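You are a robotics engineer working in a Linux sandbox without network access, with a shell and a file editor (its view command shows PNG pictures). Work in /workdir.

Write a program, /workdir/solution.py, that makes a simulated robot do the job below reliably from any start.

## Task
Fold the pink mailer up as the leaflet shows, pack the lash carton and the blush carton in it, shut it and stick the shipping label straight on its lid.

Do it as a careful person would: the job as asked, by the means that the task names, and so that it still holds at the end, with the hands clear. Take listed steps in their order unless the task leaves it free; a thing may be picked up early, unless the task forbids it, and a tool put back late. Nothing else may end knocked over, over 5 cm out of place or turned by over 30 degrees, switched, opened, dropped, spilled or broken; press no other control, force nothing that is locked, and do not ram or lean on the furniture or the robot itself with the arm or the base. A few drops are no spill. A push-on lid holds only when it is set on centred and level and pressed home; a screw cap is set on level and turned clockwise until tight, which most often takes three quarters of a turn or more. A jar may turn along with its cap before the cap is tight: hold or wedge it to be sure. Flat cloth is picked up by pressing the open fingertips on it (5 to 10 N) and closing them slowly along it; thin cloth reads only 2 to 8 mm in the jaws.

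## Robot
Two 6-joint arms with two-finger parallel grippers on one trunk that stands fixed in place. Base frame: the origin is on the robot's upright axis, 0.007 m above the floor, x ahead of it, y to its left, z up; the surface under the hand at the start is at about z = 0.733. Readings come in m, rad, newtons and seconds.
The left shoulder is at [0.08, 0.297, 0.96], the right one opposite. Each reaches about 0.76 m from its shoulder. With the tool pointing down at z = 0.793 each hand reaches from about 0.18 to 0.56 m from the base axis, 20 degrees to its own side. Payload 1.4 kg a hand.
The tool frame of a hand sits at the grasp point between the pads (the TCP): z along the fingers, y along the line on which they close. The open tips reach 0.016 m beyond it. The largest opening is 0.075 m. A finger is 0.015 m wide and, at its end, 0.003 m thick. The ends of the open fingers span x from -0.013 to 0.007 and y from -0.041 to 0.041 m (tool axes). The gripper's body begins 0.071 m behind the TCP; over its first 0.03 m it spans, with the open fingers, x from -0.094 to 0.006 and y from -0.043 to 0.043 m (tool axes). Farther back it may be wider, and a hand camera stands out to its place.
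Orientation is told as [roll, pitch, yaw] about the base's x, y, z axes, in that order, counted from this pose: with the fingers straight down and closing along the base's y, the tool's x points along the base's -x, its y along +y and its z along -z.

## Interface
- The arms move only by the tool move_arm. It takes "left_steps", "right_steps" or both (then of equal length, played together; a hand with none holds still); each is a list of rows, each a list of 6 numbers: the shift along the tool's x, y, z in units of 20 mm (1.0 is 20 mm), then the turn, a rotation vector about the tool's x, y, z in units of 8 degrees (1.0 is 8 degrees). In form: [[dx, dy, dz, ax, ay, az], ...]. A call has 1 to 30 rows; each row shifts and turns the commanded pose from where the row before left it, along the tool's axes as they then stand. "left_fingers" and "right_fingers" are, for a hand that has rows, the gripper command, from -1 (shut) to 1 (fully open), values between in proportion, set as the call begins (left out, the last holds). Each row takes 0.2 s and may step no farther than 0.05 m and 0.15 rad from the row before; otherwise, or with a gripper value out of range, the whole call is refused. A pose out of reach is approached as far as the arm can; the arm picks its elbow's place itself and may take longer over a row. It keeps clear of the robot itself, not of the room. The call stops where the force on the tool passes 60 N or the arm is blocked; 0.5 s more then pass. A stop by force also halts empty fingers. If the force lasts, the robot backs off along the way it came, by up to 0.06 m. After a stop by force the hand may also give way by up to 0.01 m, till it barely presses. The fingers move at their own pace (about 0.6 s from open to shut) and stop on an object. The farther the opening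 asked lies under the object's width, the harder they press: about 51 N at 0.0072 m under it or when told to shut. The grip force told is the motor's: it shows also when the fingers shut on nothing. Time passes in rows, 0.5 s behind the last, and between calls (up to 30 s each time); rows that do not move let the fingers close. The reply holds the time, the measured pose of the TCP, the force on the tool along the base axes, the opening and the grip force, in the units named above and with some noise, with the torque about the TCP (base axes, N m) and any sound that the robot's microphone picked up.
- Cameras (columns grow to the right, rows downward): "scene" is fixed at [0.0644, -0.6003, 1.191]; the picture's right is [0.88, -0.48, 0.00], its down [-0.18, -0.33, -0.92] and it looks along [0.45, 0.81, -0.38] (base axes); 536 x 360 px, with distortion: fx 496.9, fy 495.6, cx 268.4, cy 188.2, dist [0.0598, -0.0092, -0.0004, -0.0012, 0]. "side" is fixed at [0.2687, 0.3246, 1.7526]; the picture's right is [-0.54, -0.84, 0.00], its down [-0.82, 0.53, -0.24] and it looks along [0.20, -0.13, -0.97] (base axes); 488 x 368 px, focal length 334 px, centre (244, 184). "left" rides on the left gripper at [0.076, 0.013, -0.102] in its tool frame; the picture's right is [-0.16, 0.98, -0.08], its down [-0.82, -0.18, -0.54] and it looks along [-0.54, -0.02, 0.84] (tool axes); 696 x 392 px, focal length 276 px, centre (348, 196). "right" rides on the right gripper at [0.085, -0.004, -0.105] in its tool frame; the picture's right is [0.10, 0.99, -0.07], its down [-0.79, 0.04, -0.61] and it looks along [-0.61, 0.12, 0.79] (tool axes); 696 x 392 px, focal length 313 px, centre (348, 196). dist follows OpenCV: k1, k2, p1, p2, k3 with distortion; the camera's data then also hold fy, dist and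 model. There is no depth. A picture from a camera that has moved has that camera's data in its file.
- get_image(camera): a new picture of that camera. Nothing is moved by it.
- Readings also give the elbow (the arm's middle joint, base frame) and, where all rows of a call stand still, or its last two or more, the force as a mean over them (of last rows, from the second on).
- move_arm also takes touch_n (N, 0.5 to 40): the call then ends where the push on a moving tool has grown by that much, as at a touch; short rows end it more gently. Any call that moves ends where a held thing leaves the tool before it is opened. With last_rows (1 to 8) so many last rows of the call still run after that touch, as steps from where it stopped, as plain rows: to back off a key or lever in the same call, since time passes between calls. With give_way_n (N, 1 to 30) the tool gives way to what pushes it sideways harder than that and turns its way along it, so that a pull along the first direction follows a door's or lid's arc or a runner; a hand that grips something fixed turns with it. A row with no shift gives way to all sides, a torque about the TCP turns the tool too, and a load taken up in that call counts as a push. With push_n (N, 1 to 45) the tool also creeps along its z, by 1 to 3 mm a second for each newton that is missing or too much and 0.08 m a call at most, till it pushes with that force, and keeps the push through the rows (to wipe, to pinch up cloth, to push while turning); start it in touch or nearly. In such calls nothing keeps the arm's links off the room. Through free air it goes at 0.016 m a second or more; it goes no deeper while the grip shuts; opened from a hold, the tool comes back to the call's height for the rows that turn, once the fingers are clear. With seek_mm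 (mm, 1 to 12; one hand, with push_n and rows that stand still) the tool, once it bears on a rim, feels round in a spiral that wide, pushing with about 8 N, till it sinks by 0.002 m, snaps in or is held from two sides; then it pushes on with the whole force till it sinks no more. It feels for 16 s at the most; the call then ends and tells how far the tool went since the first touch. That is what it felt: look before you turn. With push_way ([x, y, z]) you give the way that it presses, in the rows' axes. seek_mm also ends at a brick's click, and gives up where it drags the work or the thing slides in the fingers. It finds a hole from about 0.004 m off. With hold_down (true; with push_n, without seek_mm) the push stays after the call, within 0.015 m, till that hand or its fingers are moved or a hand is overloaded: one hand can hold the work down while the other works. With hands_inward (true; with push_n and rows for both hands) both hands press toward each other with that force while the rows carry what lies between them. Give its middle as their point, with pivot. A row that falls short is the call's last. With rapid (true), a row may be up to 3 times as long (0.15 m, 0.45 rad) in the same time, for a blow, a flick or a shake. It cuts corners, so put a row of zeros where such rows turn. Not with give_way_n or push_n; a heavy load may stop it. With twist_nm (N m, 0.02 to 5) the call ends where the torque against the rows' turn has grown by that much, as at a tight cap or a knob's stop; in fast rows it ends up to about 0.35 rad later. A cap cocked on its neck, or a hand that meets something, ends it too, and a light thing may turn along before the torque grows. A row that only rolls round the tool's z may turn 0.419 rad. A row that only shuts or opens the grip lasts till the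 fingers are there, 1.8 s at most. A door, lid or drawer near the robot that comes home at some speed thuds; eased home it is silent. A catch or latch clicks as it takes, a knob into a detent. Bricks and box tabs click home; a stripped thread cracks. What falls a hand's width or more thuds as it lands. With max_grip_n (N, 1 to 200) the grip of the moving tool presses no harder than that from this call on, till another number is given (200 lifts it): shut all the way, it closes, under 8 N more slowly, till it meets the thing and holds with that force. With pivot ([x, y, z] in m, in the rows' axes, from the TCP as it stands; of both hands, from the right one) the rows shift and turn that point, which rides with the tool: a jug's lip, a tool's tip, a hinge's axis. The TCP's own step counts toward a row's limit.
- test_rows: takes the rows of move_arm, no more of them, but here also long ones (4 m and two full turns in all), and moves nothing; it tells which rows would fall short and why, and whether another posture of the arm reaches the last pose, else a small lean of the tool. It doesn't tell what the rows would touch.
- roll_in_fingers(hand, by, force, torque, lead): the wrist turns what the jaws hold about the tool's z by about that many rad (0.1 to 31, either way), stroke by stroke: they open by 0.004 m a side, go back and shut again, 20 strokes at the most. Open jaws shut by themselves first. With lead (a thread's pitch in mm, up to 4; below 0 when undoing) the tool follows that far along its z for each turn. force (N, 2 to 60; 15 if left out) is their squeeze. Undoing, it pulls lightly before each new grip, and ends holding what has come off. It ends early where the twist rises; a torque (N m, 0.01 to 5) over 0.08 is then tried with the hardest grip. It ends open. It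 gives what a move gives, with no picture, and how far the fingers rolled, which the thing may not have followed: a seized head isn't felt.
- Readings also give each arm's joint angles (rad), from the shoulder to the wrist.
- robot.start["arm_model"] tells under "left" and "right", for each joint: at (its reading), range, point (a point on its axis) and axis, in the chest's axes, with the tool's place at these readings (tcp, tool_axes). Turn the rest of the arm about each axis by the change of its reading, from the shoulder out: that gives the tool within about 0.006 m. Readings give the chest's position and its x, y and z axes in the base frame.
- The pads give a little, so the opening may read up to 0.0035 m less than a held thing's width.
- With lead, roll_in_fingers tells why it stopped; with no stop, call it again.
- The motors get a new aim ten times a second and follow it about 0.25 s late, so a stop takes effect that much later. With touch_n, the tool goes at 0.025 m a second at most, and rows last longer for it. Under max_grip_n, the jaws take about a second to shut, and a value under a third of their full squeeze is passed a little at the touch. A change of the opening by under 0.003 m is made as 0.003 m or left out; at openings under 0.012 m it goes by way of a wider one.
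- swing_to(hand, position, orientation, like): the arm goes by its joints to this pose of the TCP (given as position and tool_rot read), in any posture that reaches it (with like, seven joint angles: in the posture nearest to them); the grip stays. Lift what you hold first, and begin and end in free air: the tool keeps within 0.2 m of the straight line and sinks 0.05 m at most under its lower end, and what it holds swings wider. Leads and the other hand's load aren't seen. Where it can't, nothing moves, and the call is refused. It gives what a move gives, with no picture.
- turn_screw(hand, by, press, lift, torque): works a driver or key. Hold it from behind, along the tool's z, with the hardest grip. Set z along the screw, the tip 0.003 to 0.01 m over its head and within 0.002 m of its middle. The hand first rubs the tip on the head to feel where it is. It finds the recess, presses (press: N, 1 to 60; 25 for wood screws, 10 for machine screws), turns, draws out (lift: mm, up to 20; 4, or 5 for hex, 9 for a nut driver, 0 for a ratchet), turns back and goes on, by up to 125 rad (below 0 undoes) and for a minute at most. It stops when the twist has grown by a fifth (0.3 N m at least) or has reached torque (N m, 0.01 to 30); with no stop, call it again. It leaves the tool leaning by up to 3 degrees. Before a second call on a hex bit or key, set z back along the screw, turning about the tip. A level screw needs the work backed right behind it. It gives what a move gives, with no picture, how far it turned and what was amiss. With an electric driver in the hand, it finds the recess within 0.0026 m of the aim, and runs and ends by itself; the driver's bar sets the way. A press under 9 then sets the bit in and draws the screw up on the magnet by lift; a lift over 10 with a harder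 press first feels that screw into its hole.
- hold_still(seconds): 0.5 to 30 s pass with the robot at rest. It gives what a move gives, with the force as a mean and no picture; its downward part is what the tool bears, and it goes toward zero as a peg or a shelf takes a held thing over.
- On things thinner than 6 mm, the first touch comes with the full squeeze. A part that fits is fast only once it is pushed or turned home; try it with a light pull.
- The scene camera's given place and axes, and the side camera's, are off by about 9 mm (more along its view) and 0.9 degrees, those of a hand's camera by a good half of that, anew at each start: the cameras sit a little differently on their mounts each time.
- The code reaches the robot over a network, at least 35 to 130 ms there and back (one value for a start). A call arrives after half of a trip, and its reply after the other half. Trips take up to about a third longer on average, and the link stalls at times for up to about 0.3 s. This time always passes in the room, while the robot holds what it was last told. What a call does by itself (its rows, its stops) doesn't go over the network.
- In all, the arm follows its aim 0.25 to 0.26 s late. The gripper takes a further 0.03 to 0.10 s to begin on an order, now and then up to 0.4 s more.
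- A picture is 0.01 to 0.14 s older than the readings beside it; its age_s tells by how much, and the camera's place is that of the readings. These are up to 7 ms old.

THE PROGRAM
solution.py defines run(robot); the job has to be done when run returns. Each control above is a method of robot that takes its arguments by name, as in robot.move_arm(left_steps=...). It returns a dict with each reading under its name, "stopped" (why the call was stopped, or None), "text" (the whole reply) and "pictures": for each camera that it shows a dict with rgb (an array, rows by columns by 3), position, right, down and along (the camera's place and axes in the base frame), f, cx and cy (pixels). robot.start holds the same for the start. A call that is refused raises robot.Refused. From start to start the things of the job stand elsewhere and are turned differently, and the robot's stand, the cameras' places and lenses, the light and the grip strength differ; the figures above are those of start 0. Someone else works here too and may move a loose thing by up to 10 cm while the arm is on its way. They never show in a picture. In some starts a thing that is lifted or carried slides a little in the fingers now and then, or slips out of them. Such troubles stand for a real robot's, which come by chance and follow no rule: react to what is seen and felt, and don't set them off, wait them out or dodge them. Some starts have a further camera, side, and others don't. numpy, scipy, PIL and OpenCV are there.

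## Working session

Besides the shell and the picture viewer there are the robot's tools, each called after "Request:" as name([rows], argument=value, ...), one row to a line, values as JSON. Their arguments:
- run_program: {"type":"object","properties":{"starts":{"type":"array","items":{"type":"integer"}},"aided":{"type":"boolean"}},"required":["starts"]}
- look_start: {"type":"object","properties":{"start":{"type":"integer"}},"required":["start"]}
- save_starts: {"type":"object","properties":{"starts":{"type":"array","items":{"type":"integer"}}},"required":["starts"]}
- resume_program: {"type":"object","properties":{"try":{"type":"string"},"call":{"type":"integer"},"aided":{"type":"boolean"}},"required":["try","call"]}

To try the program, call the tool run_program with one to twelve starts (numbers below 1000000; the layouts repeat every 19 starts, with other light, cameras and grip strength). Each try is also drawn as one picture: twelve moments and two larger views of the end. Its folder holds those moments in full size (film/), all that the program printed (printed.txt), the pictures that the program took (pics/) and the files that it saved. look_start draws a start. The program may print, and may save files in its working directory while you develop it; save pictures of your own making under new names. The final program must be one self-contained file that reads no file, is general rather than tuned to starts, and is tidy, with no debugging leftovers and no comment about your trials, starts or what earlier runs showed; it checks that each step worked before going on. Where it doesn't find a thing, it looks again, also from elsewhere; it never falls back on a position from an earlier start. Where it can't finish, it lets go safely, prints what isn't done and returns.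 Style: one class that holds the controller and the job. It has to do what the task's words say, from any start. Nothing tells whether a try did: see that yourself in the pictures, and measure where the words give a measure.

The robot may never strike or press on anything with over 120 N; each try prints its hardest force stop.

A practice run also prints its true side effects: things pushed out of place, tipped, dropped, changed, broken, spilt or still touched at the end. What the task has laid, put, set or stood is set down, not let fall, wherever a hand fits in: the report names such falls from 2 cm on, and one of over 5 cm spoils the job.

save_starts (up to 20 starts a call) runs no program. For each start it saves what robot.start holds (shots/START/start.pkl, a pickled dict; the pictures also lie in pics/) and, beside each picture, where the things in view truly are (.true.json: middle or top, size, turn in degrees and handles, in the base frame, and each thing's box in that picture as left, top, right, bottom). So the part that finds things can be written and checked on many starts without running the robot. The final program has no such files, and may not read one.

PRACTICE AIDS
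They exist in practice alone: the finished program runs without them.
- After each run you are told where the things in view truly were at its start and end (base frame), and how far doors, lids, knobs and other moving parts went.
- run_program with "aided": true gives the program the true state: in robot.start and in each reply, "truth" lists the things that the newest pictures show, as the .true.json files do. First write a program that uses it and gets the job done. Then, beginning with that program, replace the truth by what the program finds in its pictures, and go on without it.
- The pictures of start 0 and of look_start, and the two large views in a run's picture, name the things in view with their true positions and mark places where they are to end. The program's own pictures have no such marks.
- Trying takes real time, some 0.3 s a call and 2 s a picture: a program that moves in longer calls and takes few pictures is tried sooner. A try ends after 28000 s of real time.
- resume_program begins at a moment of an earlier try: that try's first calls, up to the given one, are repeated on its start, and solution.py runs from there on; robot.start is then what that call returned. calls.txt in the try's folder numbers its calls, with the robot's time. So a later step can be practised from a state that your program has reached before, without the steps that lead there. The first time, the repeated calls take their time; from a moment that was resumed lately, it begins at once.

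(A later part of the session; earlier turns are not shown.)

```bash
cd /workdir && ./last.sh | ./g.sh
```

```text
## runs/075_start9
resumed /workdir/runs/074_start9/state_158_ridges.pkl
[161 274.3] hold l[-50 -54 42] F[-3 -2 17] w2.5 box[1 2 1] -1
[162 279.9] at r[128 107 107] F[ 2 6 -0] w65.8 box[1 2 1] -1
[163 281.5] 90 r[ 81 41 117] F[2 0 2] w65.8 box[1 3 1] -0 tilt1 fw=90 rlw=101
[164 282.5] 135 r[ 61 62 127] F[ 3 -4 -1] w65.8 box[0 5 1] 0 fw=89 l=-3 rlw=130
[165 283.9] 170 r[ 60 53 123] F[ 6 -0 -1] w5.7 box[1 4 1] -1 fw=90 rlw=172
[166 285.0] held r[ 60 53 123] F[ 7 -2 -0] w5.7 box[1 4 1] -1 fw=90 rlw=172
[167 292.9] off r[180 -51 116] F[-0 5 -0] w65.7 box[1 4 1] -0 rlw=97
== state 171 rwing
[174 302.5] hold r[ 50 -57 39] F[-0 1 16] w2.4 box[-0 -1 0] -0 rlw=97
[175 308.6] at l[-127 108 109] F[-0 -3 -0] w65.5 box[-0 -1 0] -0 rlw=97
[176 310.3] 90 l[-86 46 121] F[-1 2 0] w65.5 box[-0 -1 0] -0 fw=90 llw=98
[177 311.3] 135 l[-62 63 130] F[-2 -5 0] w65.7 box[-0 0 0] -0 fw=90 llw=133 l=-3 rlw=97
[178 312.7] 170 l[-62 51 125] F[-6 -6 1] w5.5 box[-0 -1 1] -0 fw=90 llw=172 rlw=97
[179 313.8] held l[-62 51 125] F[-6 -2 -0] w5.3 box[-0 -1 1] -0 fw=90 llw=172 rlw=97
[180 320.6] off l[-181 -50 119] F[-0 4 -1] w65.9 box[-0 0 1] -0 llw=96 rlw=97
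== state 181 lwing
[182 323.1] at l[-55 60 203] F[-3 -8 -4] w35.8 box[0 0 0] -0 llw=96 rlw=97
[184 327.9] 90 l[-55 36 177] F[-1 -1 2] w2.1 box[1 1 0] -1 llw=96 rlw=97 tf=87 BENT{'l': 4}
[187 332.0] free l[-55 18 177] F[-0 -0 2] w2.1 box[1 8 1] -1 llw=96 l=8 rlw=97 tf=77
[188 334.2] 44 l[-53 -45 163] F[-1 -0 8] w2.2 box[ 0 -9 0] 2 fw=90 llw=96 l=30 rlw=97 tf=52 BENT{'l': 10}
[190 338.1] 22 l[-55 -13 179] F[-1 -1 0] w2.1 box[ 3 -5 1] -1 llw=96 l=18 rlw=97 tf=50
[191 339.7] off l[-73 -49 192] F[ 2 2 -1] w36.1 box[ 3 -5 0] -1 llw=96 l=14 rlw=97 tf=43
== state 192 tuck
[193 342.8] over l[ 1 8 215] F[-3 -5 -3] w0.0 box[-0 0 0] -0 bw=91 llw=96 l=14 rlw=97 tf=43
[194 344.4] 30 l[ 2 -33 166] F[3 4 3] w0.0 box[ 0 -1 1] -0 fw=90 llw=96 l=33 rlw=97 tf=50
[195 345.4] 44 l[ 2 -54 141] F[3 5 2] w0.0 box[ 0 -1 0] -0 fw=90 llw=96 l=47 rlw=97 tf=54
[196 347.8] behind r[ 0 60 41] F[-3 10 1] w0.0 box[-0 0 0] -0 llw=96 l=47 rlw=97 tf=54
[197 348.9] 46 l[ -4 -56 113] F[ 0 -2 5] w0.0 r[-1 62 43] F[ 1 -0 1] w0.0 box[-1 3 0] -2 llw=96 l=56 rlw=97 tf=72
[198 350.0] 48 l[ -9 -53 96] F[ 2 -2 2] w0.0 r[-3 67 43] F[-0 6 2] w0.0 box[-4 9 0] -4 llw=96 l=64 rlw=97 tf=80
[199 350.9] 52 l[-13 -49 77] F[ 1 -6 5] w0.0 r[-5 73 43] F[3 3 0] w0.0 box[-7 14 0] -7 llw=96 l=77 rlw=97 tf=74
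[200 351.9] 62 l[-14 -49 65] F[ 0 -4 4] w0.0 r[-4 74 43] F[-0 7 2] w0.0 box[-7 15 1] -8 llw=96 l=84 rlw=97 tf=67
[201 352.9] 69 l[-11 -48 63] F[-2 -7 5] w0.0 r[-3 76 42] F[ 2 4 -0] w0.0 box[-6 18 0] -7 llw=96 l=85 rlw=97 tf=65
[202 355.1] free l[ 3 -47 114] F[-2 -6 1] w0.0 box[ 1 12 0] -6 llw=96 l=60 rlw=97 tf=59
[203 356.7] shut l[ -2 -56 60] F[-1 -4 10] w0.0 box[-3 14 1] -9 llw=96 l=86 rlw=97 tf=57
[204 364.3] held l[ -2 -56 60] F[-1 -3 10] w0.0 box[-3 14 1] -9 llw=96 l=86 rlw=97 tf=57
[205 366.1] off l[ -2 -49 135] F[-0 -1 -0] w0.0 box[-0 29 0] -10 llw=96 l=53 rlw=97 tf=44 BENT{'r': 3}
== state 206 shut
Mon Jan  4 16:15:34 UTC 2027
```

```bash
cd /workdir && python3 - <<'E'
s=open('src/f_lid.py').read()
s=s.replace("""        self.note(self.robot.hold_still(seconds=0.5)); status(self, "held", hand)\n""","")
a=s.index("    def on_tuck")
s=s[:a]+'''    def shut_lid(self, hand):
        """Draws the lid down by a fingertip on the tuck, along an upright line that leads the tuck in behind the front wall."""
        other = OTHER[hand]
        point = lambda y, z, push=0, press=0: self.near(
            hand, (0, y, z), slant(np.interp(z, (90, 200), (60, 10)), 90) + [0.3, 0, 0], (-1, 0, 0), (0, push, -press))
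        behind = lambda y, z, push=0, x=0: self.near(other, (x, y, z), slant(40, -15), (-1, 0, 0), (0, -push, 0))
        tuck = folded({"back": 90, "lid": self.angles["lid"], "tuck": self.angles["tuck"]})["tuck"]
        over, on = carry(tuck, [(0, 276, -25), (0, 276, 0)])[:, 1:]
        self.move(fingers={hand: 0, other: 0}, speed=200, **{hand: [self.shifted(hand, (0, 0, 20)), point(*over)]}); status(self, "over", hand)
        self.move(speed=80, **{hand: [point(*on), point(-38, 165, 0, 2), point(-44, 145, 0, 2.5)]}); status(self, "down", hand)
        self.move(**{other: [behind(85, 100, 0, -160), behind(80, 55), behind(62, 45)]}); status(self, "behind", other); snap(self, "l")
        extra = np.zeros(2)
        for z, push in ((130, 1.5), (117, 3), (105, 4.5), (95, 5.5), (85, 5.5), (74, 5)):
            for _ in range(4):
                force = extra + (push, 3)
                self.move(speed=80, **{hand: [point(-41, z, *force)], other: [behind(60, 45, force[0])]}); status(self, f"{z} {force}", hand, other)
                miss = self.place_of(hand)[1:] - (self.place_of(other)[1] - 101, z)
                extra += miss * (-0.09, 0.1)
                if miss[0] > -3:
                    break
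        top = lambda y, z, press=0: self.near(hand, (0, y, z), slant(30, 90) + [0.4, 0, 0], (-1, 0, 0), (0, 0, -press))
        self.move(**{hand: [point(-65, 85), top(-70, 125), top(-38, 115)], other: [behind(62, 45)]}); status(self, "free", hand)
        self.move(speed=60, **{hand: [top(-38, 85, 5), top(-42, 67, 8)]}); status(self, "shut", hand)
        self.note(self.robot.hold_still(seconds=7)); status(self, "held", hand)
        self.move(**{hand: [top(-42, 70), top(-50, 140)], other: [behind(75, 50), behind(80, 130)]}); status(self, "off", hand)
'''
open('src/f_lid.py','w').write(s)
E
./m.sh lwing n=9 k=2 x=438 y=6 yaw=-90 | ./g.sh | sed 's/ [lr]lw=9.//g; s/ w0.0//g'
```

```text
[1 68.9] at l[-55 58 204] F[ -3 -13 -6] w36.0  | 
[3 73.3] 90 l[-55 37 178] F[-3 -1 4] w2.7  l=-4 tf=88 BENT{'l': 4} | L.fing>tuck:33
[6 77.0] free l[-53 18 178] F[-0 -0 2] w2.6 box[2 3 0] -0 l=5 tf=77 BENT{'l': 3} | R.fin>right_top:20 R.fin>right_inner:35
[7 79.1] 44 l[-51 -42 160] F[-1 2 6] w2.6 box[ 3 -0 0] 2 l=35 tf=41 BENT{'l': 13} | 
[9 82.2] 22 l[-53 -12 178] F[ 2 -1 -4] w2.6 box[2 6 1] -0 tilt1 l=23 tf=43 BENT{'l': 4} | 
[10 83.5] off l[-74 -46 195] F[ 1 5 -3] w36.0 box[1 2 0] 1 l=16 tf=44 | 
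[12 86.0] over l[ 1 -2 217] F[-2 -6 -3]  l=16 tf=44 | 
[13 87.9] down l[ -2 -45 141] F[1 3 3] box[1 4 0] -0 l=40 tf=65 | 
[14 90.8] behind r[ 3 74 48] F[-4 12 1] w29.8 box[2 1 0] -1 l=38 tf=69 | R.fing>back:4
[15 91.5] 130 [1.5 3 ] l[ -1 -40 134] F[-1 -2 7] r[ 4 76 49] F[-4 13 1] w29.7 box[2 1 0] -1 l=37 tf=87 | R.fing>back:4 L.tip>tuck
[16 92.2] 130 [2.9 3.4] l[ -1 -40 134] F[-1 -4 6] r[ 4 75 49] F[-2 11 1] w29.7 box[2 0 0] -1 l=36 tf=89 | R.fing>back:5 L.tip>tuc
[17 92.9] 130 [4.1 3.8] l[ -3 -38 135] F[-1 -5 6] r[ 5 71 48] F[-1 10 1] w29.6 box[ 1 -3 0] -3 l=34 tf=94 | R.fing>back:5 L.tip>t
[18 93.6] 130 [4.9 4.3] l[ -4 -37 135] F[-1 -5 6] r[ 5 69 48] F[-0 9 1] w29.6 box[-0 -4 0] -4 l=34 tf=97 | R.fing>ba
[19 94.3] 117 [6.9 4.8] l[ -6 -26 136] F[-1 -4 10] r[ 4 65 48] F[ 0 10 1] w29.5 box[-3 -9 0] -6 l=28 tf=116 | L.tip>
[20 95.0] 105 [7.5 6.7] l[-17 -37 94] F[-1 0 3] r[-11 22 42] F[-0 2 1] w29.9 box[-20 -51 1] -12 tilt1 l=12 tf=84 | L
[21 95.7] 95 [4.8 5.6] l[-11 -41 82] F[-0 2 3] r[-10 27 40] F[ 0 -1 0] w30.0 box[-19 -50 0] -12 l=12 tf=78 | L.slide
[22 96.4] 85 [1.8 4.3] l[ -7 -44 72] F[-0 2 3] r[-4 43 40] F[ 1 -3 -1] w30.0 box[-19 -50 0] -12 l=12 tf=78 | 
[23 97.1] 74 [0.1 2.9] l[ -5 -46 63] F[-1 1 3] r[-1 53 41] F[ 0 -2 -1] w30.0 box[-19 -50 0] -12 l=12 tf=78 | 
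[24 99.2] free l[ 0 -41 115] F[-1 -4 0] box[-15 -38 3] -9 tilt3 l=12 tf=78 | L.fin>tuck:1
[25 100.7] shut l[ -9 -57 50] F[-0 0 6] box[-17 -16 0] -11 l=31 tf=101 | L.slider>tuck:2 L.fing>front:5
[26 107.7] held l[ -9 -56 49] F[ 0 -0 4] box[-17 -16 0] -11 l=31 tf=101 | L.fing>front:2 L.slider>tuck:2
[27 109.2] off l[ -2 -50 137] F[-1 1 -2] box[-14 -13 0] -11 l=17 tf=78 BENT{'r': 2} | L.fing>front:2 L.slider>tuck:2
took 4 s
```

```bash
cd /workdir && sed -i 's/fingers={hand: 0, other: 0}, speed=200/fingers={hand: 0}, speed=200/; s/self.move(\*\*{other: \[behind(85/self.move(fingers={other: 0}, **{other: [behind(85/' src/f_lid.py; sed -i 's/x=-50, lean=42/x=-47, lean=40/' src/f_lid.py; ./m.sh rwing n=9 k=3 x=438 y=6 yaw=-90 | ./g.sh | sed 's/ [lr]lw=9.//g; s/ w0.0//g' | tail -n 22
```

```text
[12 72.8] 90 l[-54 37 177] F[-4 -1 4] w2.4 box[0 1 0] -0 l=-3 tf=87 BENT{'l': 4} | 
[15 76.5] free l[-53 18 178] F[-0 -0 2] w2.4 box[2 3 0] -0 l=5 tf=76 BENT{'l': 3} | R.fin>right_inner:4
[16 78.6] 44 l[-51 -43 157] F[-1 2 6] w2.4 box[3 1 0] 2 l=37 tf=39 BENT{'l': 13} | 
[18 81.7] 22 l[-53 -12 177] F[ 2 -1 -3] w2.3 box[3 3 0] -1 l=23 tf=44 BENT{'l': 4} | 
[19 83.0] off l[-74 -46 195] F[ 1 5 -3] w36.0 box[3 2 0] -0 l=18 tf=44 | 
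[21 85.5] over l[ 1 -8 214] F[-2 -6 -3]  l=18 tf=44 | 
[22 87.4] down l[ -2 -46 140] F[1 3 3] box[1 6 0] -0 l=42 tf=61 | 
[23 90.3] behind r[ 2 66 44] F[-4 9 0] box[1 6 0] -0 l=41 tf=63 | R.fing>back:1
[24 91.0] 130 [1.5 3 ] l[ -1 -41 133] F[-1 -2 7] r[ 3 67 43] F[-4 10 -0] box[1 6 0] -1 l=40 tf=80 | R.fing>back:3 L.tip>tuck
[25 91.7] 130 [2.1 3.3] l[ -1 -41 133] F[-1 -3 6] r[ 3 67 43] F[-2 8 -0] box[1 6 0] -1 l=40 tf=81 | R.fing>back:3 L.tip>tuck
[26 92.4] 130 [2.7 3.5] l[ -1 -41 132] F[-1 -4 6] r[ 3 66 43] F[-1 7 -0] box[1 6 0] -1 l=40 tf=81 | R.fing>back:4 L.tip>tuck
[27 93.1] 130 [3.2 3.8] l[ -2 -41 132] F[-1 -4 5] r[ 3 66 43] F[-1 6 -0] box[1 5 0] -1 l=40 tf=82 | R.fing>back:4 L.tip>tuck
[28 93.8] 117 [5.2 3.9] l[ -4 -32 128] F[-1 -3 8] r[ 3 62 44] F[-0 8 0] box[-1 2 0] -3 l=37 tf=103 | R.fing>back:6 L.tip>tuc
[29 94.5] 105 [6 5.1] l[ -6 -34 110] F[-0 -2 7] r[ 3 59 44] F[0 8 1] box[-2 -0 0] -4 l=39 tf=118 | R.fing>back:
[30 95.2] 95 [6.3 5.6] l[-12 -38 86] F[-0 1 3] r[-11 25 42] F[-1 2 1] box[-13 -35 0] -11 l=16 tf=71 | L.tip>tuc
[31 95.9] 85 [2.9 4.6] l[ -8 -43 72] F[-0 2 3] r[-6 37 40] F[ 1 -2 -0] box[-13 -35 0] -11 l=16 tf=71 | 
[32 96.6] 74 [0.5 3.4] l[ -6 -45 62] F[-0 2 3] r[-2 51 41] F[ 0 -2 -1] box[-13 -35 0] -11 l=16 tf=71 | 
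[33 98.7] free l[ 0 -41 115] F[-1 -4 0] box[-10 -25 1] -9 tilt1 l=15 tf=71 | L.fin>tuck:1
[34 100.2] shut l[ -7 -54 53] F[0 0 7] box[-12 -11 0] -11 l=32 tf=93 | L.slider>tuck:2 L.fing>front:3
[35 107.2] held l[ -8 -53 52] F[ 0 -0 5] box[-12 -11 0] -12 l=32 tf=94 | L.fing>front:3 L.slider>tuck:3
[36 108.7] off l[ -2 -50 137] F[-1 1 -2] box[-10 -10 0] -12 l=18 tf=71 | L.fing>front:2 L.slider>tuck:2
took 6 s
```

```bash
cd /workdir && cat > dev/e17.py <<'E'
def experiment(j,tag):
    relocate(j); hand,other='left','right'
    A=lambda:true_angles(j.robot.T)
    def pt(L,T,f=(0,0),r=42,gap=2,lean=50):
        p=carry(folded({"back":90,"lid":L,"tuck":T})["tuck"],(0,229.2+r,-gap))
        return j.near(hand,p,slant(lean,90)+[0.3,0,0],(-1,0,0),(0,f[0],-f[1]))
    behind = lambda y, z, push=0, x=0: j.near(other, (x, y, z), slant(40, -15), (-1, 0, 0), (0, -push, 0))
    a=A(); j.move(fingers={hand:0,other:0},left=[j.shifted(hand,(0,0,30)),pt(a['lid'],a['tuck'],r=46,gap=15,lean=25)],right=[behind(85,130),behind(80,55),behind(62,45)]); j.settle(hand); status(j,'over',*SIDE)
    for L,T,f,lean in ((50,55,(0.3,1.5),25),(48,72,(1.5,2.5),35),(48,88,(3,2.8),45),(50,100,(4,2.5),55),(52,112,(4.7,2),60)):
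        j.move(speed=60,left=[pt(L,T,f,lean=lean)],right=[behind(61,45,f[0])]); status(j,f'{L},{T}',*SIDE)
    f=np.array([4.7,2.])
    for L in (52,58,64,70):
        for _ in range(4):
            j.move(speed=60,left=[pt(L,110,f,lean=60)],right=[behind(61,45,f[0])]); status(j,f'{L} {f}',*SIDE); a=A()
            f+=(110-a['tuck'])*.05,(L-a['lid'])*.15
            if a['tuck']>105: break
    top = lambda y, z, press=0: j.near(hand, (0, y, z), slant(30, 90) + [0.4, 0, 0], (-1, 0, 0), (0, 0, -press))
    j.move(left=[pt(69,104,gap=22),top(-70,125),top(-38,115)],right=[behind(62,45)]); status(j,'free',hand)
    j.move(speed=60,left=[top(-38,85,3)]); status(j,'half',hand)
    j.move(speed=60,left=[top(-38,110)]); status(j,'up',hand)
    j.move(speed=60,left=[top(-38,85,3),top(-42,67,6)]); status(j,'shut',hand)
    j.move(speed=60,left=[top(-38,110)]); status(j,'up',hand)
    j.note(j.robot.hold_still(seconds=15)); status(j,'wait')
    j.move(left=[top(-50,140)],right=[behind(75,50),behind(80,130)]); relocate(j); keep(j,'shut')
E
./build.sh dev/e10.py dev/e17.py
```

```text
(no output)
```

Request:
resume_program(try="075_start9", call=206, aided=true)

```text
start 9: the program ran to its end; ended at 383 s after 19 calls; force stops 0; side effects: the hand isn't clear of order box; picture: runs/076_start9/film.png
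truly, at the start (base frame, m): pink mailer middle [0.439, 0.037, 0.74], turned -90.0 degrees; lash carton middle [0.579, 0.375, 0.748], turned 176.0 degrees; pink mailer inside top [0.443, 0.037, 0.742], turned -90.0 degrees; blush carton middle [0.628, 0.262, 0.748], turned -131.0 degrees; shipping label middle [0.562, -0.211, 0.814], turned -124.0 degrees; pink mailer right front ear middle [0.353, -0.083, 0.74], turned to -0.0 degrees (shut 90.0, open 0.0); pink mailer right outer wall middle [0.44, -0.093, 0.74], turned to -0.0 degrees (shut 90.0, open 0.0); pink mailer right wall top middle [0.44, -0.128, 0.74], turned to 0.0 degrees (shut 90.0, open 0.0); pink mailer right inner wall middle [0.44, -0.162, 0.74], turned to 0.0 degrees (shut 90.0, open 0.0); pink mailer front wall middle [0.352, 0.037, 0.74], turned to 0.0 degrees (shut 90.0, open 0.0); pink mailer right back ear middle [0.526, -0.083, 0.74], turned to 0.0 degrees (shut 90.0, open 0.0); pink mailer back wall middle [0.528, 0.037, 0.74], turned to -0.0 degrees (shut 90.0, open 0.0); pink mailer left front ear middle [0.353, 0.157, 0.74], turned to -0.0 degrees (shut 90.0, open 0.0); label feeder middle [0.596, -0.234, 0.776], turned -124.0 degrees; pink mailer left outer wall middle [0.439, 0.167, 0.74], turned to -0.0 degrees (shut 90.0, open 0.0); pink mailer right lid wing middle [0.614, -0.073, 0.74], turned to 0.0 degrees (shut 90.0, open 0.0)
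truly, at the end (base frame, m): pink mailer middle [0.365, 0.054, 0.74], turned -111.0 degrees; lash carton middle [0.579, 0.375, 0.748], turned 176.0 degrees; pink mailer inside top [0.369, 0.053, 0.742], turned -111.0 degrees; blush carton middle [0.628, 0.262, 0.748], turned -131.0 degrees; shipping label middle [0.562, -0.211, 0.814], turned -124.0 degrees; pink mailer back wall middle [0.418, 0.034, 0.772], turned to 90.4 degrees (shut 90.0, open 0.0); pink mailer lid middle [0.38, 0.049, 0.841], turned to 46.9 degrees (shut 90.0, open 0.0); pink mailer right back ear middle [0.36, -0.046, 0.77], turned to 89.5 degrees (shut 90.0, open 0.0); pink mailer right inner wall middle [0.333, -0.031, 0.773], turned to 89.3 degrees (shut 90.0, open 0.0); pink mailer right outer wall middle [0.33, -0.038, 0.772], turned to 89.6 degrees (shut 90.0, open 0.0); pink mailer right wall top middle [0.331, -0.035, 0.804], turned to 90.0 degrees (shut 90.0, open 0.0); pink mailer right lid wing middle [0.335, -0.024, 0.824], turned to 96.9 degrees (shut 90.0, open 0.0); pink mailer left inner wall middle [0.398, 0.14, 0.773], turned to 92.7 degrees (shut 90.0, open 0.0); pink mailer front wall middle [0.313, 0.074, 0.772], turned to 90.6 degrees (shut 90.0, open 0.0); pink mailer left outer wall middle [0.4, 0.146, 0.772], turned to 89.6 degrees (shut 90.0, open 0.0); pink mailer left lid wing middle [0.395, 0.134, 0.824], turned to 95.5 degrees (shut 90.0, open 0.0)
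truly, parts that move: pink mailer right front ear turns from 90 (shut) to 0 (open) degrees: -0 at the start, -0 to -0 on the way, -0 at the end; pink mailer right outer wall turns from 90 (shut) to 0 (open) degrees: -0 at the start, -0 to 89.6 on the way, 89.6 at the end; pink mailer right wall top turns from 90 (shut) to 0 (open) degrees: 0 at the start, 0 to 90 on the way, 90 at the end; pink mailer right inner wall turns from 90 (shut) to 0 (open) degrees: 0 at the start, 0 to 91.5 on the way, 89.3 at the end; pink mailer front wall turns from 90 (shut) to 0 (open) degrees: 0 at the start, 0 to 91.3 on the way, 90.6 at the end; pink mailer right back ear turns from 90 (shut) to 0 (open) degrees: 0 at the start, 0 to 89.5 on the way, 89.5 at the end; pink mailer back wall turns from 90 (shut) to 0 (open) degrees: -0 at the start, -0 to 91.2 on the way, 90.4 at the end; pink mailer left front ear turns from 90 (shut) to 0 (open) degrees: -0 at the start, -0 to -0 on the way, -0 at the end
```

```bash
cd /workdir && ./last.sh | ./g.sh | sed 's/ [lr]lw=9.//g; s/ w0.0//g'
```

```text
## runs/076_start9
resumed /workdir/runs/075_start9/state_206_shut.pkl
[209 370.1] over l[ 0 -79 141] F[-1 -1 0] r[ 1 58 38] F[-2 3 -0] box[-1 -2 0] -0 l=53 tf=44 BENT{'r': 3}
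[210 371.1] 50,55 l[ -3 -74 121] F[-1 -2 2] r[ 1 58 38] F[-1 2 -1] box[-1 -1 0] -1 l=57 tf=45
[211 372.1] 48,72 l[ -9 -69 106] F[0 0 1] r[ 0 59 40] F[-0 1 -0] box[-3 0 0] -3 l=64 tf=49
[212 373.2] 48,88 l[-10 -61 99] F[-1 -2 2] r[-2 60 39] F[ 5 -4 -1] box[-4 1 0] -4 l=69 tf=52
[213 374.2] 50,100 l[-13 -56 85] F[-0 -2 2] r[-3 64 40] F[ 0 5 -0] box[-6 5 1] -6 l=78 tf=52
[214 375.0] 52,112 l[-17 -51 75] F[-2 -4 3] r[-4 68 40] F[-1 7 -1] box[-9 9 0] -8 l=84 tf=52
[215 375.8] 52 [4.7 2 ] l[-16 -50 75] F[-1 -4 1] r[-4 68 40] F[-0 6 0] box[-9 9 0] -8 l=83 tf=52
[216 376.6] 52 [ 7.6 -2.7] l[-18 -35 108] F[-3 -8 2] r[-5 69 41] F[-1 14 0] box[-12 8 3] -9 tilt2 l=70 tf=44
[217 377.4] 52 [10.9 -5.5] l[-10 -7 157] F[-1 -3 2] r[-26 0 38] F[-4 4 -1] box[-25 -58 1] -6 l=46 tf=44
[218 378.2] 52 [14.2 -4.6] l[-10 -5 157] F[ 0 -0 2] r[-22 -24 36] F[-2 5 -1] box[-27 -81 0] -8 l=47 tf=44
[219 378.9] 58 [17.6 -3.8] l[-10 -4 152] F[-0 -5 2] r[-21 -29 31] F[-3 7 -1] box[-28 -87 0] -9 l=47 tf=43
[220 379.9] 58 [20.9 -2.1] l[-10 -5 150] F[-0 -8 2] r[-22 -33 29] F[ 4 -1 -0] box[-29 -92 0] -9 l=47 tf=43
[221 380.7] 58 [24.2 -0.4] l[-10 -6 147] F[ -3 -14 7] r[-21 -38 28] F[ 5 4 -2] box[-30 -98 0] -9 l=47
[222 381.7] 58 [27.5 1.3] l[ -9 -9 143] F[ 1 -15 4] r[-22 -44 26] F[ 3 5 -2] box[ -30 -106  1] -9 l=47
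[223 382.5] 64 [30.9 2.9] l[ -9 -8 135] F[ 2 -19 7] r[-21 -46 21] F[-4 21 -5] box[ -31 -109  0] -10 l=47
   ! 224 383.3 ['right hand out of reach, approached as far as the arm can: row 1 (row 1: the arm would meet the other arm; short by 0.016 m and 0.052 rad)']
send:433 <move:407 <experiment:1032 RuntimeError('a move fell short (out of reach)')
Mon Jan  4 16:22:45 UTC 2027
```

```bash
cd /workdir && python3 - <<'E'
s=open('src/f_lid.py').read()
a=s.index("    def fold_tuck")
s=s[:a]+'''    def fold_tuck(self, hand):
        def point(angle, lid, back=0):
            along = slant(90, -65)
            return self.near(hand, (-55, 258, CARD / 2) - back * along, along, (-1, 0, 0), on=folded({"back": 90, "lid": lid, "tuck": angle})["tuck"])
        lid = self.angles["lid"]
        self.move(fingers={hand: 36}, speed=200, **{hand: [self.near(hand, (-170, 10, 220), slant(35, 10), (-1, 0, 0)), self.near(hand, (-115, 56 - 2.7 * lid, 215), slant(30, 0), (-1, 0, 0)), point(0, lid)]}); status(self, "at", hand)
        self.grip(hand)
        self.move(**{hand: [point(a, -5) for a in (20, 45, 70, 92)]}); status(self, 90, hand)
        self.move(**{hand: [point(70, -3), point(45, 0)]}); status(self, 45, hand)
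        self.move(fingers={hand: 36}, **{hand: [point(45, 0, back) for back in (0, 0, 50)]}); status(self, "off", hand)
        self.angles.update(lid=0, tuck=44)

    def shut_lid(self, hand):
        """Takes the corner of lid and tuck between the jaws, swings it in behind the front wall and presses the lid home."""
        def point(panel, radius, lid, tuck, pitch, width, press, gap=0):
            place = carry(folded({"back": 90, "lid": lid, "tuck": tuck})[panel], (-10, 229.2 + radius, -gap))
            return self.near(hand, place, slant(pitch, 90) + [0.42, 0, 0], (-1, 0, 0), (0, 0, -press), (0, np.sign(radius) * width / 2, 0))
        on_tuck = lambda lid, tuck, pitch, press, gap=0: point("tuck", 44, lid, tuck, pitch, 66, press, gap)
        on_lid = lambda lid, pitch, width, press, gap=0: point("lid", -34, lid, 0, pitch, width, press, gap)
        lid, tuck = self.angles["lid"], self.angles["tuck"]
        self.move(fingers={hand: 66}, **{hand: [point("tuck", 75, lid, tuck, 25, 66, 0, 20), on_tuck(lid, tuck, 20, 0, 14)]}); status(self, "over", hand)
        self.move(speed=80, **{hand: [on_tuck(4, 55, 15, 2), on_tuck(8, 75, 8, 3.5), on_tuck(10, 95, 0, 4.5), on_tuck(10, 115, -8, 4)]}); status(self, "bent", hand); snap(self, "L", 1.2, (0, 0, 120))
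        self.move(fingers={hand: 39}, squeeze=200, **{hand: [on_lid(10, -10, 39, 3)] * 2}); status(self, "grip", hand); snap(self, "L", 1.2, (0, 0, 120))
        self.move(speed=80, **{hand: [on_lid(a, a - 20, 39, 4.5) for a in (20, 35, 50)]}); status(self, 50, hand); snap(self, "L", 1.2, (0, 0, 120))
        self.move(speed=80, **{hand: [on_lid(a, a - 20, 39, 4) for a in (60, 68)]}); status(self, 68, hand); snap(self, "L", 1.2, (0, 0, 120))
        self.move(fingers={hand: 52}, **{hand: [on_lid(70, 30, 52, 4)]}); status(self, 70, hand); snap(self, "L", 1.2, (0, 0, 120))
        self.move(fingers={hand: 70}, **{hand: [on_lid(72, 15, 70, 4)]}); status(self, 72, hand); snap(self, "L", 1.2, (0, 0, 120))
        self.move(speed=60, **{hand: [on_lid(91, 15, 70, 8)]}); status(self, "shut", hand)
        self.note(self.robot.hold_still(seconds=7)); status(self, "held", hand)
        self.move(**{hand: [on_lid(91, 15, 70, 0, gap) for gap in (0, 70)]}); status(self, "off", hand)
'''
open('src/f_lid.py','w').write(s)
s=open('dev/e10.py').read()
s=s.replace("lambda:j.fold_tuck('left')","lambda:(j.fold_tuck('left'),j.leave_front_wall('right'))")
open('dev/e10.py','w').write(s)
s=open('rep.py').read()
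s=s.replace("'tuck':164","'tuck':135")
open('rep.py','w').write(s)
E
./m.sh lwing n=9 k=2 x=438 y=6 yaw=-90 | ./g.sh | sed 's/ [lr]lw=9.//g; s/ w0.0//g'
```

```text
[1 68.5] at l[-55 58 204] F[ -3 -12 -6] w36.0  | 
[3 72.9] 90 l[-55 37 177] F[-4 -0 4] w2.4 box[-0 1 0] -0 l=-3 tf=88 BENT{'l': 4} | 
[4 74.8] 45 l[-55 35 195] F[-1 -4 -1] w2.3 box[0 1 0] 0 tf=45 | 
[5 76.1] off l[-74 6 227] F[3 3 0] w36.0 box[0 1 0] 0 tf=45 | 
[9 80.8] over l[ -9 69 229] F[-2 -5 -3] w66.0  tf=43 | 
[10 83.1] bent l[-11 28 147] F[-5 -9 2] w66.1 box[ 1 -0 0] 0 l=16 tf=110 | 
[11 84.0] grip l[-11 23 148] F[-4 -7 3] w39.1 box[ 1 -0 0] 0 l=13 tf=118 | 
[12 86.1] 50 l[-11 -14 104] F[2 4 5] w39.6 box[ 1 -0 0] 0 l=46 tf=129 | 
[13 87.4] 68 l[-12 -23 80] F[0 2 6] w39.6  l=65 tf=128 | 
[14 88.5] 70 l[-11 -33 80] F[-0 -1 2] w52.1 box[ 1 -0 0] -0 l=66 tf=104 | 
[15 89.6] 72 l[-11 -46 82] F[-2 -3 3] w70.1 box[ 1 -23 0] -0 l=60 tf=105 | 
[16 90.7] shut l[ -9 -45 77] F[-3 -1 22] w69.8 box[ 2 -23 0] -0 l=66 tf=104 | 
[17 97.7] held l[ -6 -40 70] F[-1 -0 13] w69.7 box[ 3 -22 0] -0 l=73 tf=105 | 
[18 99.2] off l[-12 -54 123] F[-1 0 -2] w70.0 box[ -3 -22 0] 0 l=45 tf=81 | L.tip>t
took 3 s
```

View /workdir/v/rep.png

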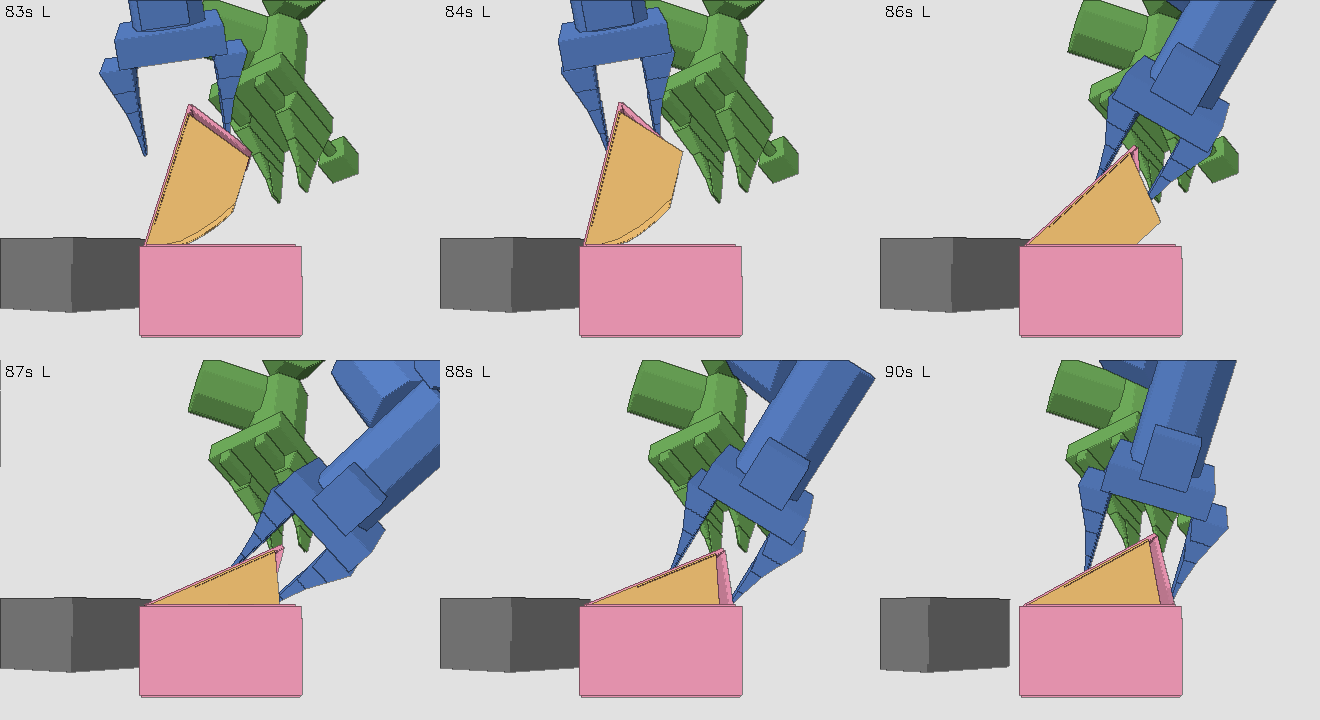

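```bash
cd /workdir && python3 - <<'E'
s=open('src/f_lid.py').read()
s=s.replace("fingers={hand: 52}, **{hand: [on_lid(70, 30, 52, 4)]}","fingers={hand: 47}, **{hand: [on_lid(70, 12, 47, 4.5)]}").replace("on_lid(72, 15, 70, 4)","on_lid(72, 0, 70, 4.5)").replace("on_lid(91, 15,","on_lid(91, 10,")
s=s.replace("fingers={hand: 39}","fingers={hand: 42}").replace(", 39, ",", 42, ")
open('src/f_lid.py','w').write(s)
E
for o in "" "mut=.22 err=2 seed=1" "crease=1.25 muc=.35 err=2 seed=2" "crease=.8 muc=.6 err=2 seed=3"; do echo "# $o"; ./m.sh lwing n=9 k=2 x=438 y=6 yaw=-90 nokeep=1 $o | ./g.sh | sed 's/ [lr]lw=9.//g; s/ w0.0//g' | tail -n 10 | grep -v "held\|took"; done
```

```text
# 
[10 83.1] bent l[-11 28 147] F[-5 -9 2] w66.1 box[ 1 -0 0] 0 l=16 tf=110 | 
[11 84.0] grip l[-11 23 147] F[-0 -0 5] w42.1 box[ 1 -0 0] 0 l=13 tf=118 | 
[12 86.1] 50 l[-11 -16 103] F[2 4 4] w42.6  l=47 tf=126 | 
[13 87.4] 68 l[-12 -24 79] F[0 2 6] w42.6  l=65 tf=126 | 
[14 89.1] 70 l[-12 -37 85] F[-2 -4 3] w47.1 box[ 0 -3 0] 0 l=70 tf=103 | 
[15 90.0] 72 l[-12 -46 89] F[-2 -4 3] w70.1 box[ 0 -3 0] 0 l=70 tf=103 | 
[16 91.1] shut l[-13 -49 58] F[2 3 8] w70.1 box[-1 -3 0] 0 l=92 tf=88 | 
[18 99.6] off l[-12 -55 125] F[-1 -0 -2] w70.0 box[-1 -4 0] -0 l=90 tf=89 | 
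# mut=.22 err=2 seed=1
[10 83.1] bent l[-10 26 148] F[-5 -9 3] w66.1 box[ 3 -3 0] 0 l=16 tf=109 | 
[11 84.0] grip l[ -8 22 149] F[-0 -1 5] w42.1 box[ 4 -1 0] 1 l=15 tf=116 | 
[12 86.1] 50 l[-10 -20 98] F[3 4 3] w42.5 box[2 1 0] 1 l=53 tf=121 | 
[13 87.4] 68 l[-12 -27 75] F[0 2 5] w42.3 box[0 1 0] 1 l=70 tf=121 | 
[14 89.1] 70 l[-11 -38 86] F[-3 -4 3] w47.1 box[ 1 -3 0] 1 l=70 tf=103 | 
[15 90.0] 72 l[-11 -46 89] F[-3 -4 3] w70.1 box[ 1 -3 0] 1 l=71 tf=102 | 
[16 91.1] shut l[-14 -50 59] F[2 3 9] w70.0 box[-2 -4 0] 1 l=92 tf=87 | 
[18 99.6] off l[-11 -55 125] F[-1 -0 -2] w70.0 box[-2 -5 0] 1 l=92 tf=88 | 
# crease=1.25 muc=.35 err=2 seed=2
[10 83.1] bent l[-12 29 151] F[-6 -9 4] w66.1 box[ 1 -0 0] 0 l=14 tf=105 | 
[11 84.0] grip l[-11 24 151] F[-1 -0 6] w42.1 box[ 1 -0 0] 0 l=11 tf=112 | 
[12 86.1] 50 l[-10 -16 105] F[2 2 6] w42.6 box[2 0 0] 0 l=46 tf=123 | 
[13 87.4] 68 l[-10 -25 80] F[0 1 7] w42.7 box[2 1 0] 0 l=64 tf=123 | 
[14 89.1] 70 l[-11 -36 87] F[-3 -3 4] w47.1 box[1 2 0] 0 l=68 tf=104 | 
[15 90.0] 72 l[-11 -45 91] F[-3 -4 4] w70.1 box[1 2 0] 0 l=69 tf=103 | 
[16 91.1] shut l[-12 -49 57] F[3 4 8] w70.1 box[-0 2 0] 0 l=92 tf=88 | 
[18 99.6] off l[-11 -55 125] F[-1 -0 -2] w70.0  l=88 tf=91 | 
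# crease=.8 muc=.6 err=2 seed=3
[10 83.1] bent l[-12 25 142] F[-4 -8 2] w66.1 box[1 0 0] 0 l=21 tf=110 | 
[11 84.0] grip l[-11 21 143] F[-0 -1 3] w42.1 box[2 1 0] 0 l=19 tf=117 | 
[12 86.1] 50 l[-14 -19 96] F[3 4 3] w42.5 box[-1 -1 0] 1 l=55 tf=122 | 
[13 87.4] 68 l[-14 -27 75] F[-0 2 6] w42.3 box[-1 -3 0] 0 l=71 tf=122 | L.fing>front:3
[14 89.1] 70 l[-13 -38 84] F[-3 -4 3] w47.1 box[-1 -7 0] 1 l=72 tf=102 | L.fing>front:4 L.tip>l
[15 90.0] 72 l[-13 -47 87] F[-2 -4 3] w70.1 box[-1 -7 0] 1 l=73 tf=102 | 
[16 91.1] shut l[-14 -50 59] F[2 3 9] w70.0 box[-1 -7 0] 1 l=92 tf=87 | 
[18 99.6] off l[-11 -55 125] F[-1 -0 -2] w70.0 box[-1 -7 0] 1 l=92 tf=87 | 
```

```bash
cd /workdir && ./b.sh 2
```

```text
(no output)
```

Request:
resume_program(try="075_start9", call=181, aided=true)

```text
start 9: the program ran to its end; ended at 358 s after 20 calls; force stops 0; side effects: order box lid is still touched; picture: runs/077_start9/film.png
truly, at the start (base frame, m): pink mailer middle [0.439, 0.037, 0.74], turned -90.0 degrees; lash carton middle [0.579, 0.375, 0.748], turned 176.0 degrees; pink mailer inside top [0.443, 0.037, 0.742], turned -90.0 degrees; blush carton middle [0.628, 0.262, 0.748], turned -131.0 degrees; shipping label middle [0.562, -0.211, 0.814], turned -124.0 degrees; pink mailer right front ear middle [0.353, -0.083, 0.74], turned to -0.0 degrees (shut 90.0, open 0.0); pink mailer right outer wall middle [0.44, -0.093, 0.74], turned to -0.0 degrees (shut 90.0, open 0.0); pink mailer right wall top middle [0.44, -0.128, 0.74], turned to 0.0 degrees (shut 90.0, open 0.0); pink mailer right inner wall middle [0.44, -0.162, 0.74], turned to 0.0 degrees (shut 90.0, open 0.0); pink mailer front wall middle [0.352, 0.037, 0.74], turned to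 0.0 degrees (shut 90.0, open 0.0); pink mailer right back ear middle [0.526, -0.083, 0.74], turned to 0.0 degrees (shut 90.0, open 0.0); pink mailer back wall middle [0.528, 0.037, 0.74], turned to -0.0 degrees (shut 90.0, open 0.0); pink mailer left front ear middle [0.353, 0.157, 0.74], turned to -0.0 degrees (shut 90.0, open 0.0); label feeder middle [0.596, -0.234, 0.776], turned -124.0 degrees; pink mailer left outer wall middle [0.439, 0.167, 0.74], turned to -0.0 degrees (shut 90.0, open 0.0); pink mailer right lid wing middle [0.614, -0.073, 0.74], turned to 0.0 degrees (shut 90.0, open 0.0)
truly, at the end (base frame, m): pink mailer middle [0.464, 0.002, 0.74], turned -88.0 degrees; lash carton middle [0.579, 0.375, 0.748], turned 176.0 degrees; blush carton middle [0.628, 0.262, 0.748], turned -131.0 degrees; shipping label middle [0.562, -0.211, 0.814], turned -124.0 degrees; pink mailer tuck flap middle [0.399, 0.0, 0.86], turned to 38.7 degrees (shut 90.0, open 0.0); pink mailer lid middle [0.473, 0.003, 0.833], turned to 56.2 degrees (shut 90.0, open 0.0); pink mailer front wall middle [0.408, 0.0, 0.772], turned to 90.8 degrees (shut 90.0, open 0.0); pink mailer left lid wing middle [0.457, 0.087, 0.814], turned to 95.6 degrees (shut 90.0, open 0.0); pink mailer left wall top middle [0.46, 0.098, 0.804], turned to 86.7 degrees (shut 90.0, open 0.0); pink mailer right wall top middle [0.467, -0.093, 0.804], turned to 88.0 degrees (shut 90.0, open 0.0); pink mailer right lid wing middle [0.463, -0.082, 0.814], turned to 97.0 degrees (shut 90.0, open 0.0); pink mailer left inner wall middle [0.46, 0.094, 0.773], turned to 92.7 degrees (shut 90.0, open 0.0); pink mailer left outer wall middle [0.46, 0.101, 0.772], turned to 89.6 degrees (shut 90.0, open 0.0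); pink mailer right outer wall middle [0.467, -0.096, 0.772], turned to 89.6 degrees (shut 90.0, open 0.0); pink mailer right inner wall middle [0.467, -0.089, 0.773], turned to 91.4 degrees (shut 90.0, open 0.0); pink mailer back wall middle [0.519, 0.004, 0.772], turned to 91.2 degrees (shut 90.0, open 0.0)
truly, parts that move: pink mailer right front ear turns from 90 (shut) to 0 (open) degrees: -0 at the start, -0 to -0 on the way, -0 at the end; pink mailer right outer wall turns from 90 (shut) to 0 (open) degrees: -0 at the start, -0 to 89.6 on the way, 89.6 at the end; pink mailer right wall top turns from 90 (shut) to 0 (open) degrees: 0 at the start, 0 to 88 on the way, 88 at the end; pink mailer right inner wall turns from 90 (shut) to 0 (open) degrees: 0 at the start, 0 to 91.5 on the way, 91.4 at the end; pink mailer front wall turns from 90 (shut) to 0 (open) degrees: 0 at the start, 0 to 91.2 on the way, 90.8 at the end; pink mailer right back ear turns from 90 (shut) to 0 (open) degrees: 0 at the start, 0 to 89.5 on the way, 89.5 at the end; pink mailer back wall turns from 90 (shut) to 0 (open) degrees: -0 at the start, -0 to 91.2 on the way, 91.2 at the end; pink mailer left front ear turns from 90 (shut) to 0 (open) degrees: -0 at the start, -0 to -0 on the way, -0 at the end
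```

```bash
cd /workdir && ./last.sh | ./g.sh | sed 's/ w0.0//g'
```

```text
## runs/077_start9
resumed /workdir/runs/075_start9/state_181_lwing.pkl
[182 324.2] at l[-54 59 204] F[-0 -1 -1] w35.8 box[0 0 1] -0 llw=96 rlw=97
[184 329.1] 90 l[-55 37 176] F[-0 0 3] w2.1 box[0 1 0] -1 llw=96 rlw=97 tf=90
[185 331.0] 45 l[-56 37 195] F[-6 -5 1] w2.1 box[0 1 1] -0 llw=96 rlw=97 tf=47
[186 332.6] off l[-76 7 228] F[ 2 3 -1] w36.1 box[0 1 1] -0 llw=96 rlw=97 tf=44
== state 189 tuck
[190 337.5] over l[ -9 67 227] F[-3 -4 -3] w66.1 box[ 0 -0 0] -0 llw=96 rlw=97 tf=44
[191 339.9] bent l[ -9 15 143] F[ -3 -10 2] w66.4 box[0 5 0] -1 llw=96 l=29 rlw=97 tf=95
[192 341.0] grip l[ -9 15 145] F[-3 -9 2] w40.3 box[ 0 17 0] -2 llw=96 l=30 rlw=97 tf=95
[193 343.2] 50 l[-13 -27 87] F[1 1 1] w40.5 box[-1 29 0] -2 llw=96 l=74 rlw=97 tf=62
[194 344.6] 68 l[-14 -34 66] F[-0 0 2] w40.5 box[-0 31 0] -2 llw=96 l=83 rlw=97 tf=61
[195 346.4] 70 l[-14 -40 77] F[-3 -2 1] w47.5 box[-0 30 0] -2 llw=96 l=83 rlw=97 tf=50
[196 347.4] 72 l[-14 -50 81] F[-2 -3 1] w70.6 box[-1 29 0] -2 llw=96 l=83 rlw=97 tf=50
[197 348.6] shut l[ -7 -44 68] F[-0 1 9] w70.6 box[ 2 37 0] -1 llw=96 l=87 rlw=97 tf=38
[198 356.2] held l[ -7 -44 68] F[-0 -0 9] w70.6 box[ 2 37 0] -1 llw=96 l=87 rlw=97 tf=38
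[199 357.8] off l[-14 -53 124] F[-0 1 -2] w70.6 box[-3 21 0] 1 fw=91 llw=96 l=56 rlw=97 tf=39
== state 200 shut
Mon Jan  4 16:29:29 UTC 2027
```

```bash
cd /workdir && python3 - <<'E'
s=open('src/f_lid.py').read()
s=s.replace("def point(panel, radius, lid, tuck, pitch, width, press, gap=0):","def point(panel, radius, lid, tuck, pitch, width, press, gap=0, push=0):")
s=s.replace("(-1, 0, 0), (0, 0, -press), (0, np.sign","(-1, 0, 0), (0, push, -press), (0, np.sign")
s=s.replace("""on_tuck = lambda lid, tuck, pitch, press, gap=0: point("tuck", 44, lid, tuck, pitch, 66, press, gap)""","""on_tuck = lambda lid, tuck, pitch, press, push=0, gap=0: point("tuck", 46, lid, tuck, pitch, 66, press, gap, push)""")
s=s.replace("on_tuck(lid, tuck, 20, 0, 14)]})","on_tuck(lid, tuck, 20, 0, gap=12)]}); self.settle(hand)")
s=s.replace("[on_tuck(4, 55, 15, 2), on_tuck(8, 75, 8, 3.5), on_tuck(10, 95, 0, 4.5), on_tuck(10, 115, -8, 4)]})","""[on_tuck(6, 55, 15, 2), on_tuck(8, 72, 10, 4, 0.5), on_tuck(6, 88, 5, 6, 2.2)]}); status(self, 88, hand)
        self.move(speed=80, **{hand: [on_tuck(5, 103, -3, 6.5, 3), on_tuck(5, 118, -10, 6.5, 3)]})""")
s=s.replace("""        self.move(speed=80, **{hand: [on_lid(a, a - 20, 42, 4.5)""","""        self.leave_front_wall(OTHER[hand]); status(self, "free", hand)
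        self.move(speed=80, **{hand: [on_lid(a, a - 20, 42, 4.5)""")
s=s.replace("(-10, 229.2 + radius","(-20, 229.2 + radius")
open('src/f_lid.py','w').write(s)
s=open('dev/e10.py').read()
s=s.replace("lambda:(j.fold_tuck('left'),j.leave_front_wall('right'))","lambda:j.fold_tuck('left')")
open('dev/e10.py','w').write(s)
s=open('rep.py').read()
s=s.replace("'tuck':135","'tuck':170")
open('rep.py','w').write(s)
E
for o in "" "mut=.22 err=2 seed=1 jf=2.5" "crease=1.25 muc=.35 err=2 seed=2" "crease=.8 muc=.6 err=2 seed=3"; do echo "# $o"; ./m.sh lwing n=9 k=2 x=438 y=6 yaw=-90 nokeep=1 $o | ./g.sh | sed 's/ [lr]lw=9.//g; s/ w0.0//g' | tail -n 12 | grep -v "held\|took\|\] 72\|\] 50\|shut"; done
```

```text
# 
[10 80.7] 88 l[-23 34 182] F[-2 -9 6] w66.0  l=10 tf=75 | R.slider>tuck:7
[11 81.8] bent l[-24 40 175] F[ -6 -19 10] w66.4  l=8 tf=78 BENT{'l': 2} | R.slider>tuck:7
[12 82.7] grip l[-23 30 176] F[ 1 11 18] w42.1  l=7 tf=79 | R.slider>tuck:6
[14 85.7] free l[-20 22 153] F[-1 -1 7] w42.1 box[5 1 0] 0 l=12 tf=107 | R.slider>tuck:6 R.fin>right_inner:6 L.pad>tuck:
[16 89.1] 68 l[-22 -26 77] F[-1 0 8] w41.8 box[2 8 0] 0 l=71 tf=112 | 
[17 90.8] 70 l[-22 -35 86] F[-1 -4 3] w47.1 box[2 1 0] 1 l=70 tf=103 | 
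[21 101.3] off l[-22 -54 124] F[-0 -1 -2] w70.0 box[-0 -1 0] 1 l=92 tf=87 | 
# mut=.22 err=2 seed=1 jf=2.5
[11 81.4] 88 l[-25 36 183] F[ -3 -13 5] w66.0  l=10 tf=74 | R.slider>tuck:8
[12 82.5] bent l[-25 41 175] F[ -8 -30 6] w66.3 box[ 1 -0 -0] -1 l=9 tf=77 BENT{'l': 2} | R.slider>tuck:7
[13 83.4] grip l[-24 32 176] F[ 3 19 22] w42.1 box[ 1 -0 -0] -1 l=7 tf=79 | R.slider>tuck:7
[15 86.4] free l[-12 24 158] F[1 2 8] w42.1 box[16 6 0] 9 l=14 tf=101 | R.slider>tuck:9 R.fin>right_inner:5 R.pad>front:
[17 89.8] 68 l[-28 -28 69] F[-1 3 7] w42.1 box[-10 39 1] 7 tilt1 l=79 tf=63 | 
[18 91.5] 70 l[-26 -44 77] F[-1 -8 1] w47.0 box[-8 30 0] 7 l=82 tf=57 | 
[22 102.0] off l[-24 -54 121] F[-1 -1 -3] w70.0 box[-8 13 0] 9 l=55 tf=47 | 
# crease=1.25 muc=.35 err=2 seed=2
[10 80.7] 88 l[-24 35 181] F[-2 -9 6] w66.0  l=9 tf=76 | R.slider>tuck:2
[11 81.8] bent l[-24 40 173] F[ -6 -19 10] w66.4  l=8 tf=79 | R.slider>tuck:7
[12 82.7] grip l[-23 30 175] F[ 1 11 18] w42.1  l=7 tf=80 | R.slider>tuck:6
[14 85.7] free l[-11 21 157] F[1 1 8] w42.2 box[14 -0 0] 2 l=11 tf=100 | R.slider>tuck:9 R.fin>right_inner:15 L.pad>tuck
[16 89.1] 68 l[-19 -20 84] F[-0 2 8] w42.2 box[ 5 21 0] 2 l=67 tf=103 | 
[17 90.8] 70 l[-21 -38 83] F[-0 -4 3] w47.1 box[ 3 15 0] 2 l=75 tf=100 | 
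[21 101.3] off l[-22 -54 124] F[-0 -1 -2] w70.0 box[-1 13 0] 2 l=92 tf=87 | 
# crease=.8 muc=.6 err=2 seed=3
[10 80.7] 88 l[-23 34 184] F[-2 -8 7] w66.0  l=10 tf=74 | R.slider>right_wing:2 R.slider>tuck:5
[11 81.8] bent l[-23 39 175] F[ -5 -17 12] w66.4 box[ 0 -1 -0] -1 l=9 tf=77 | R.slider>tuck:10
[12 82.7] grip l[-22 29 176] F[-0 9 18] w42.2 box[ 1 -1 -0] -1 l=8 tf=78 | R.slider>tuck:11
[14 85.7] free l[-15 20 148] F[1 0 5] w42.1 box[ 65 -18 25] 4 tilt15 l=3 tf=133 | R.slider>tuck:12 R.fin>right_inner:8 R
[16 89.1] 68 l[-15 -24 83] F[-0 0 6] w43.5 box[ 51 -54 15] -11 tilt9 l=47 tf=133 | L.fin>lid:16 
[17 90.8] 70 l[-18 -21 102] F[-0 -4 7] w48.1 box[ 58 -56 20] -4 tilt12 l=17 tf=126 | L.slider>tuck:8
[21 101.3] off l[-23 -54 124] F[-1 -0 -2] w70.0 box[ 37 -70 0] -3 l=19 tf=80 | L.fing>front:1 L.slider>tuck:11 L.fin>tuck:
```

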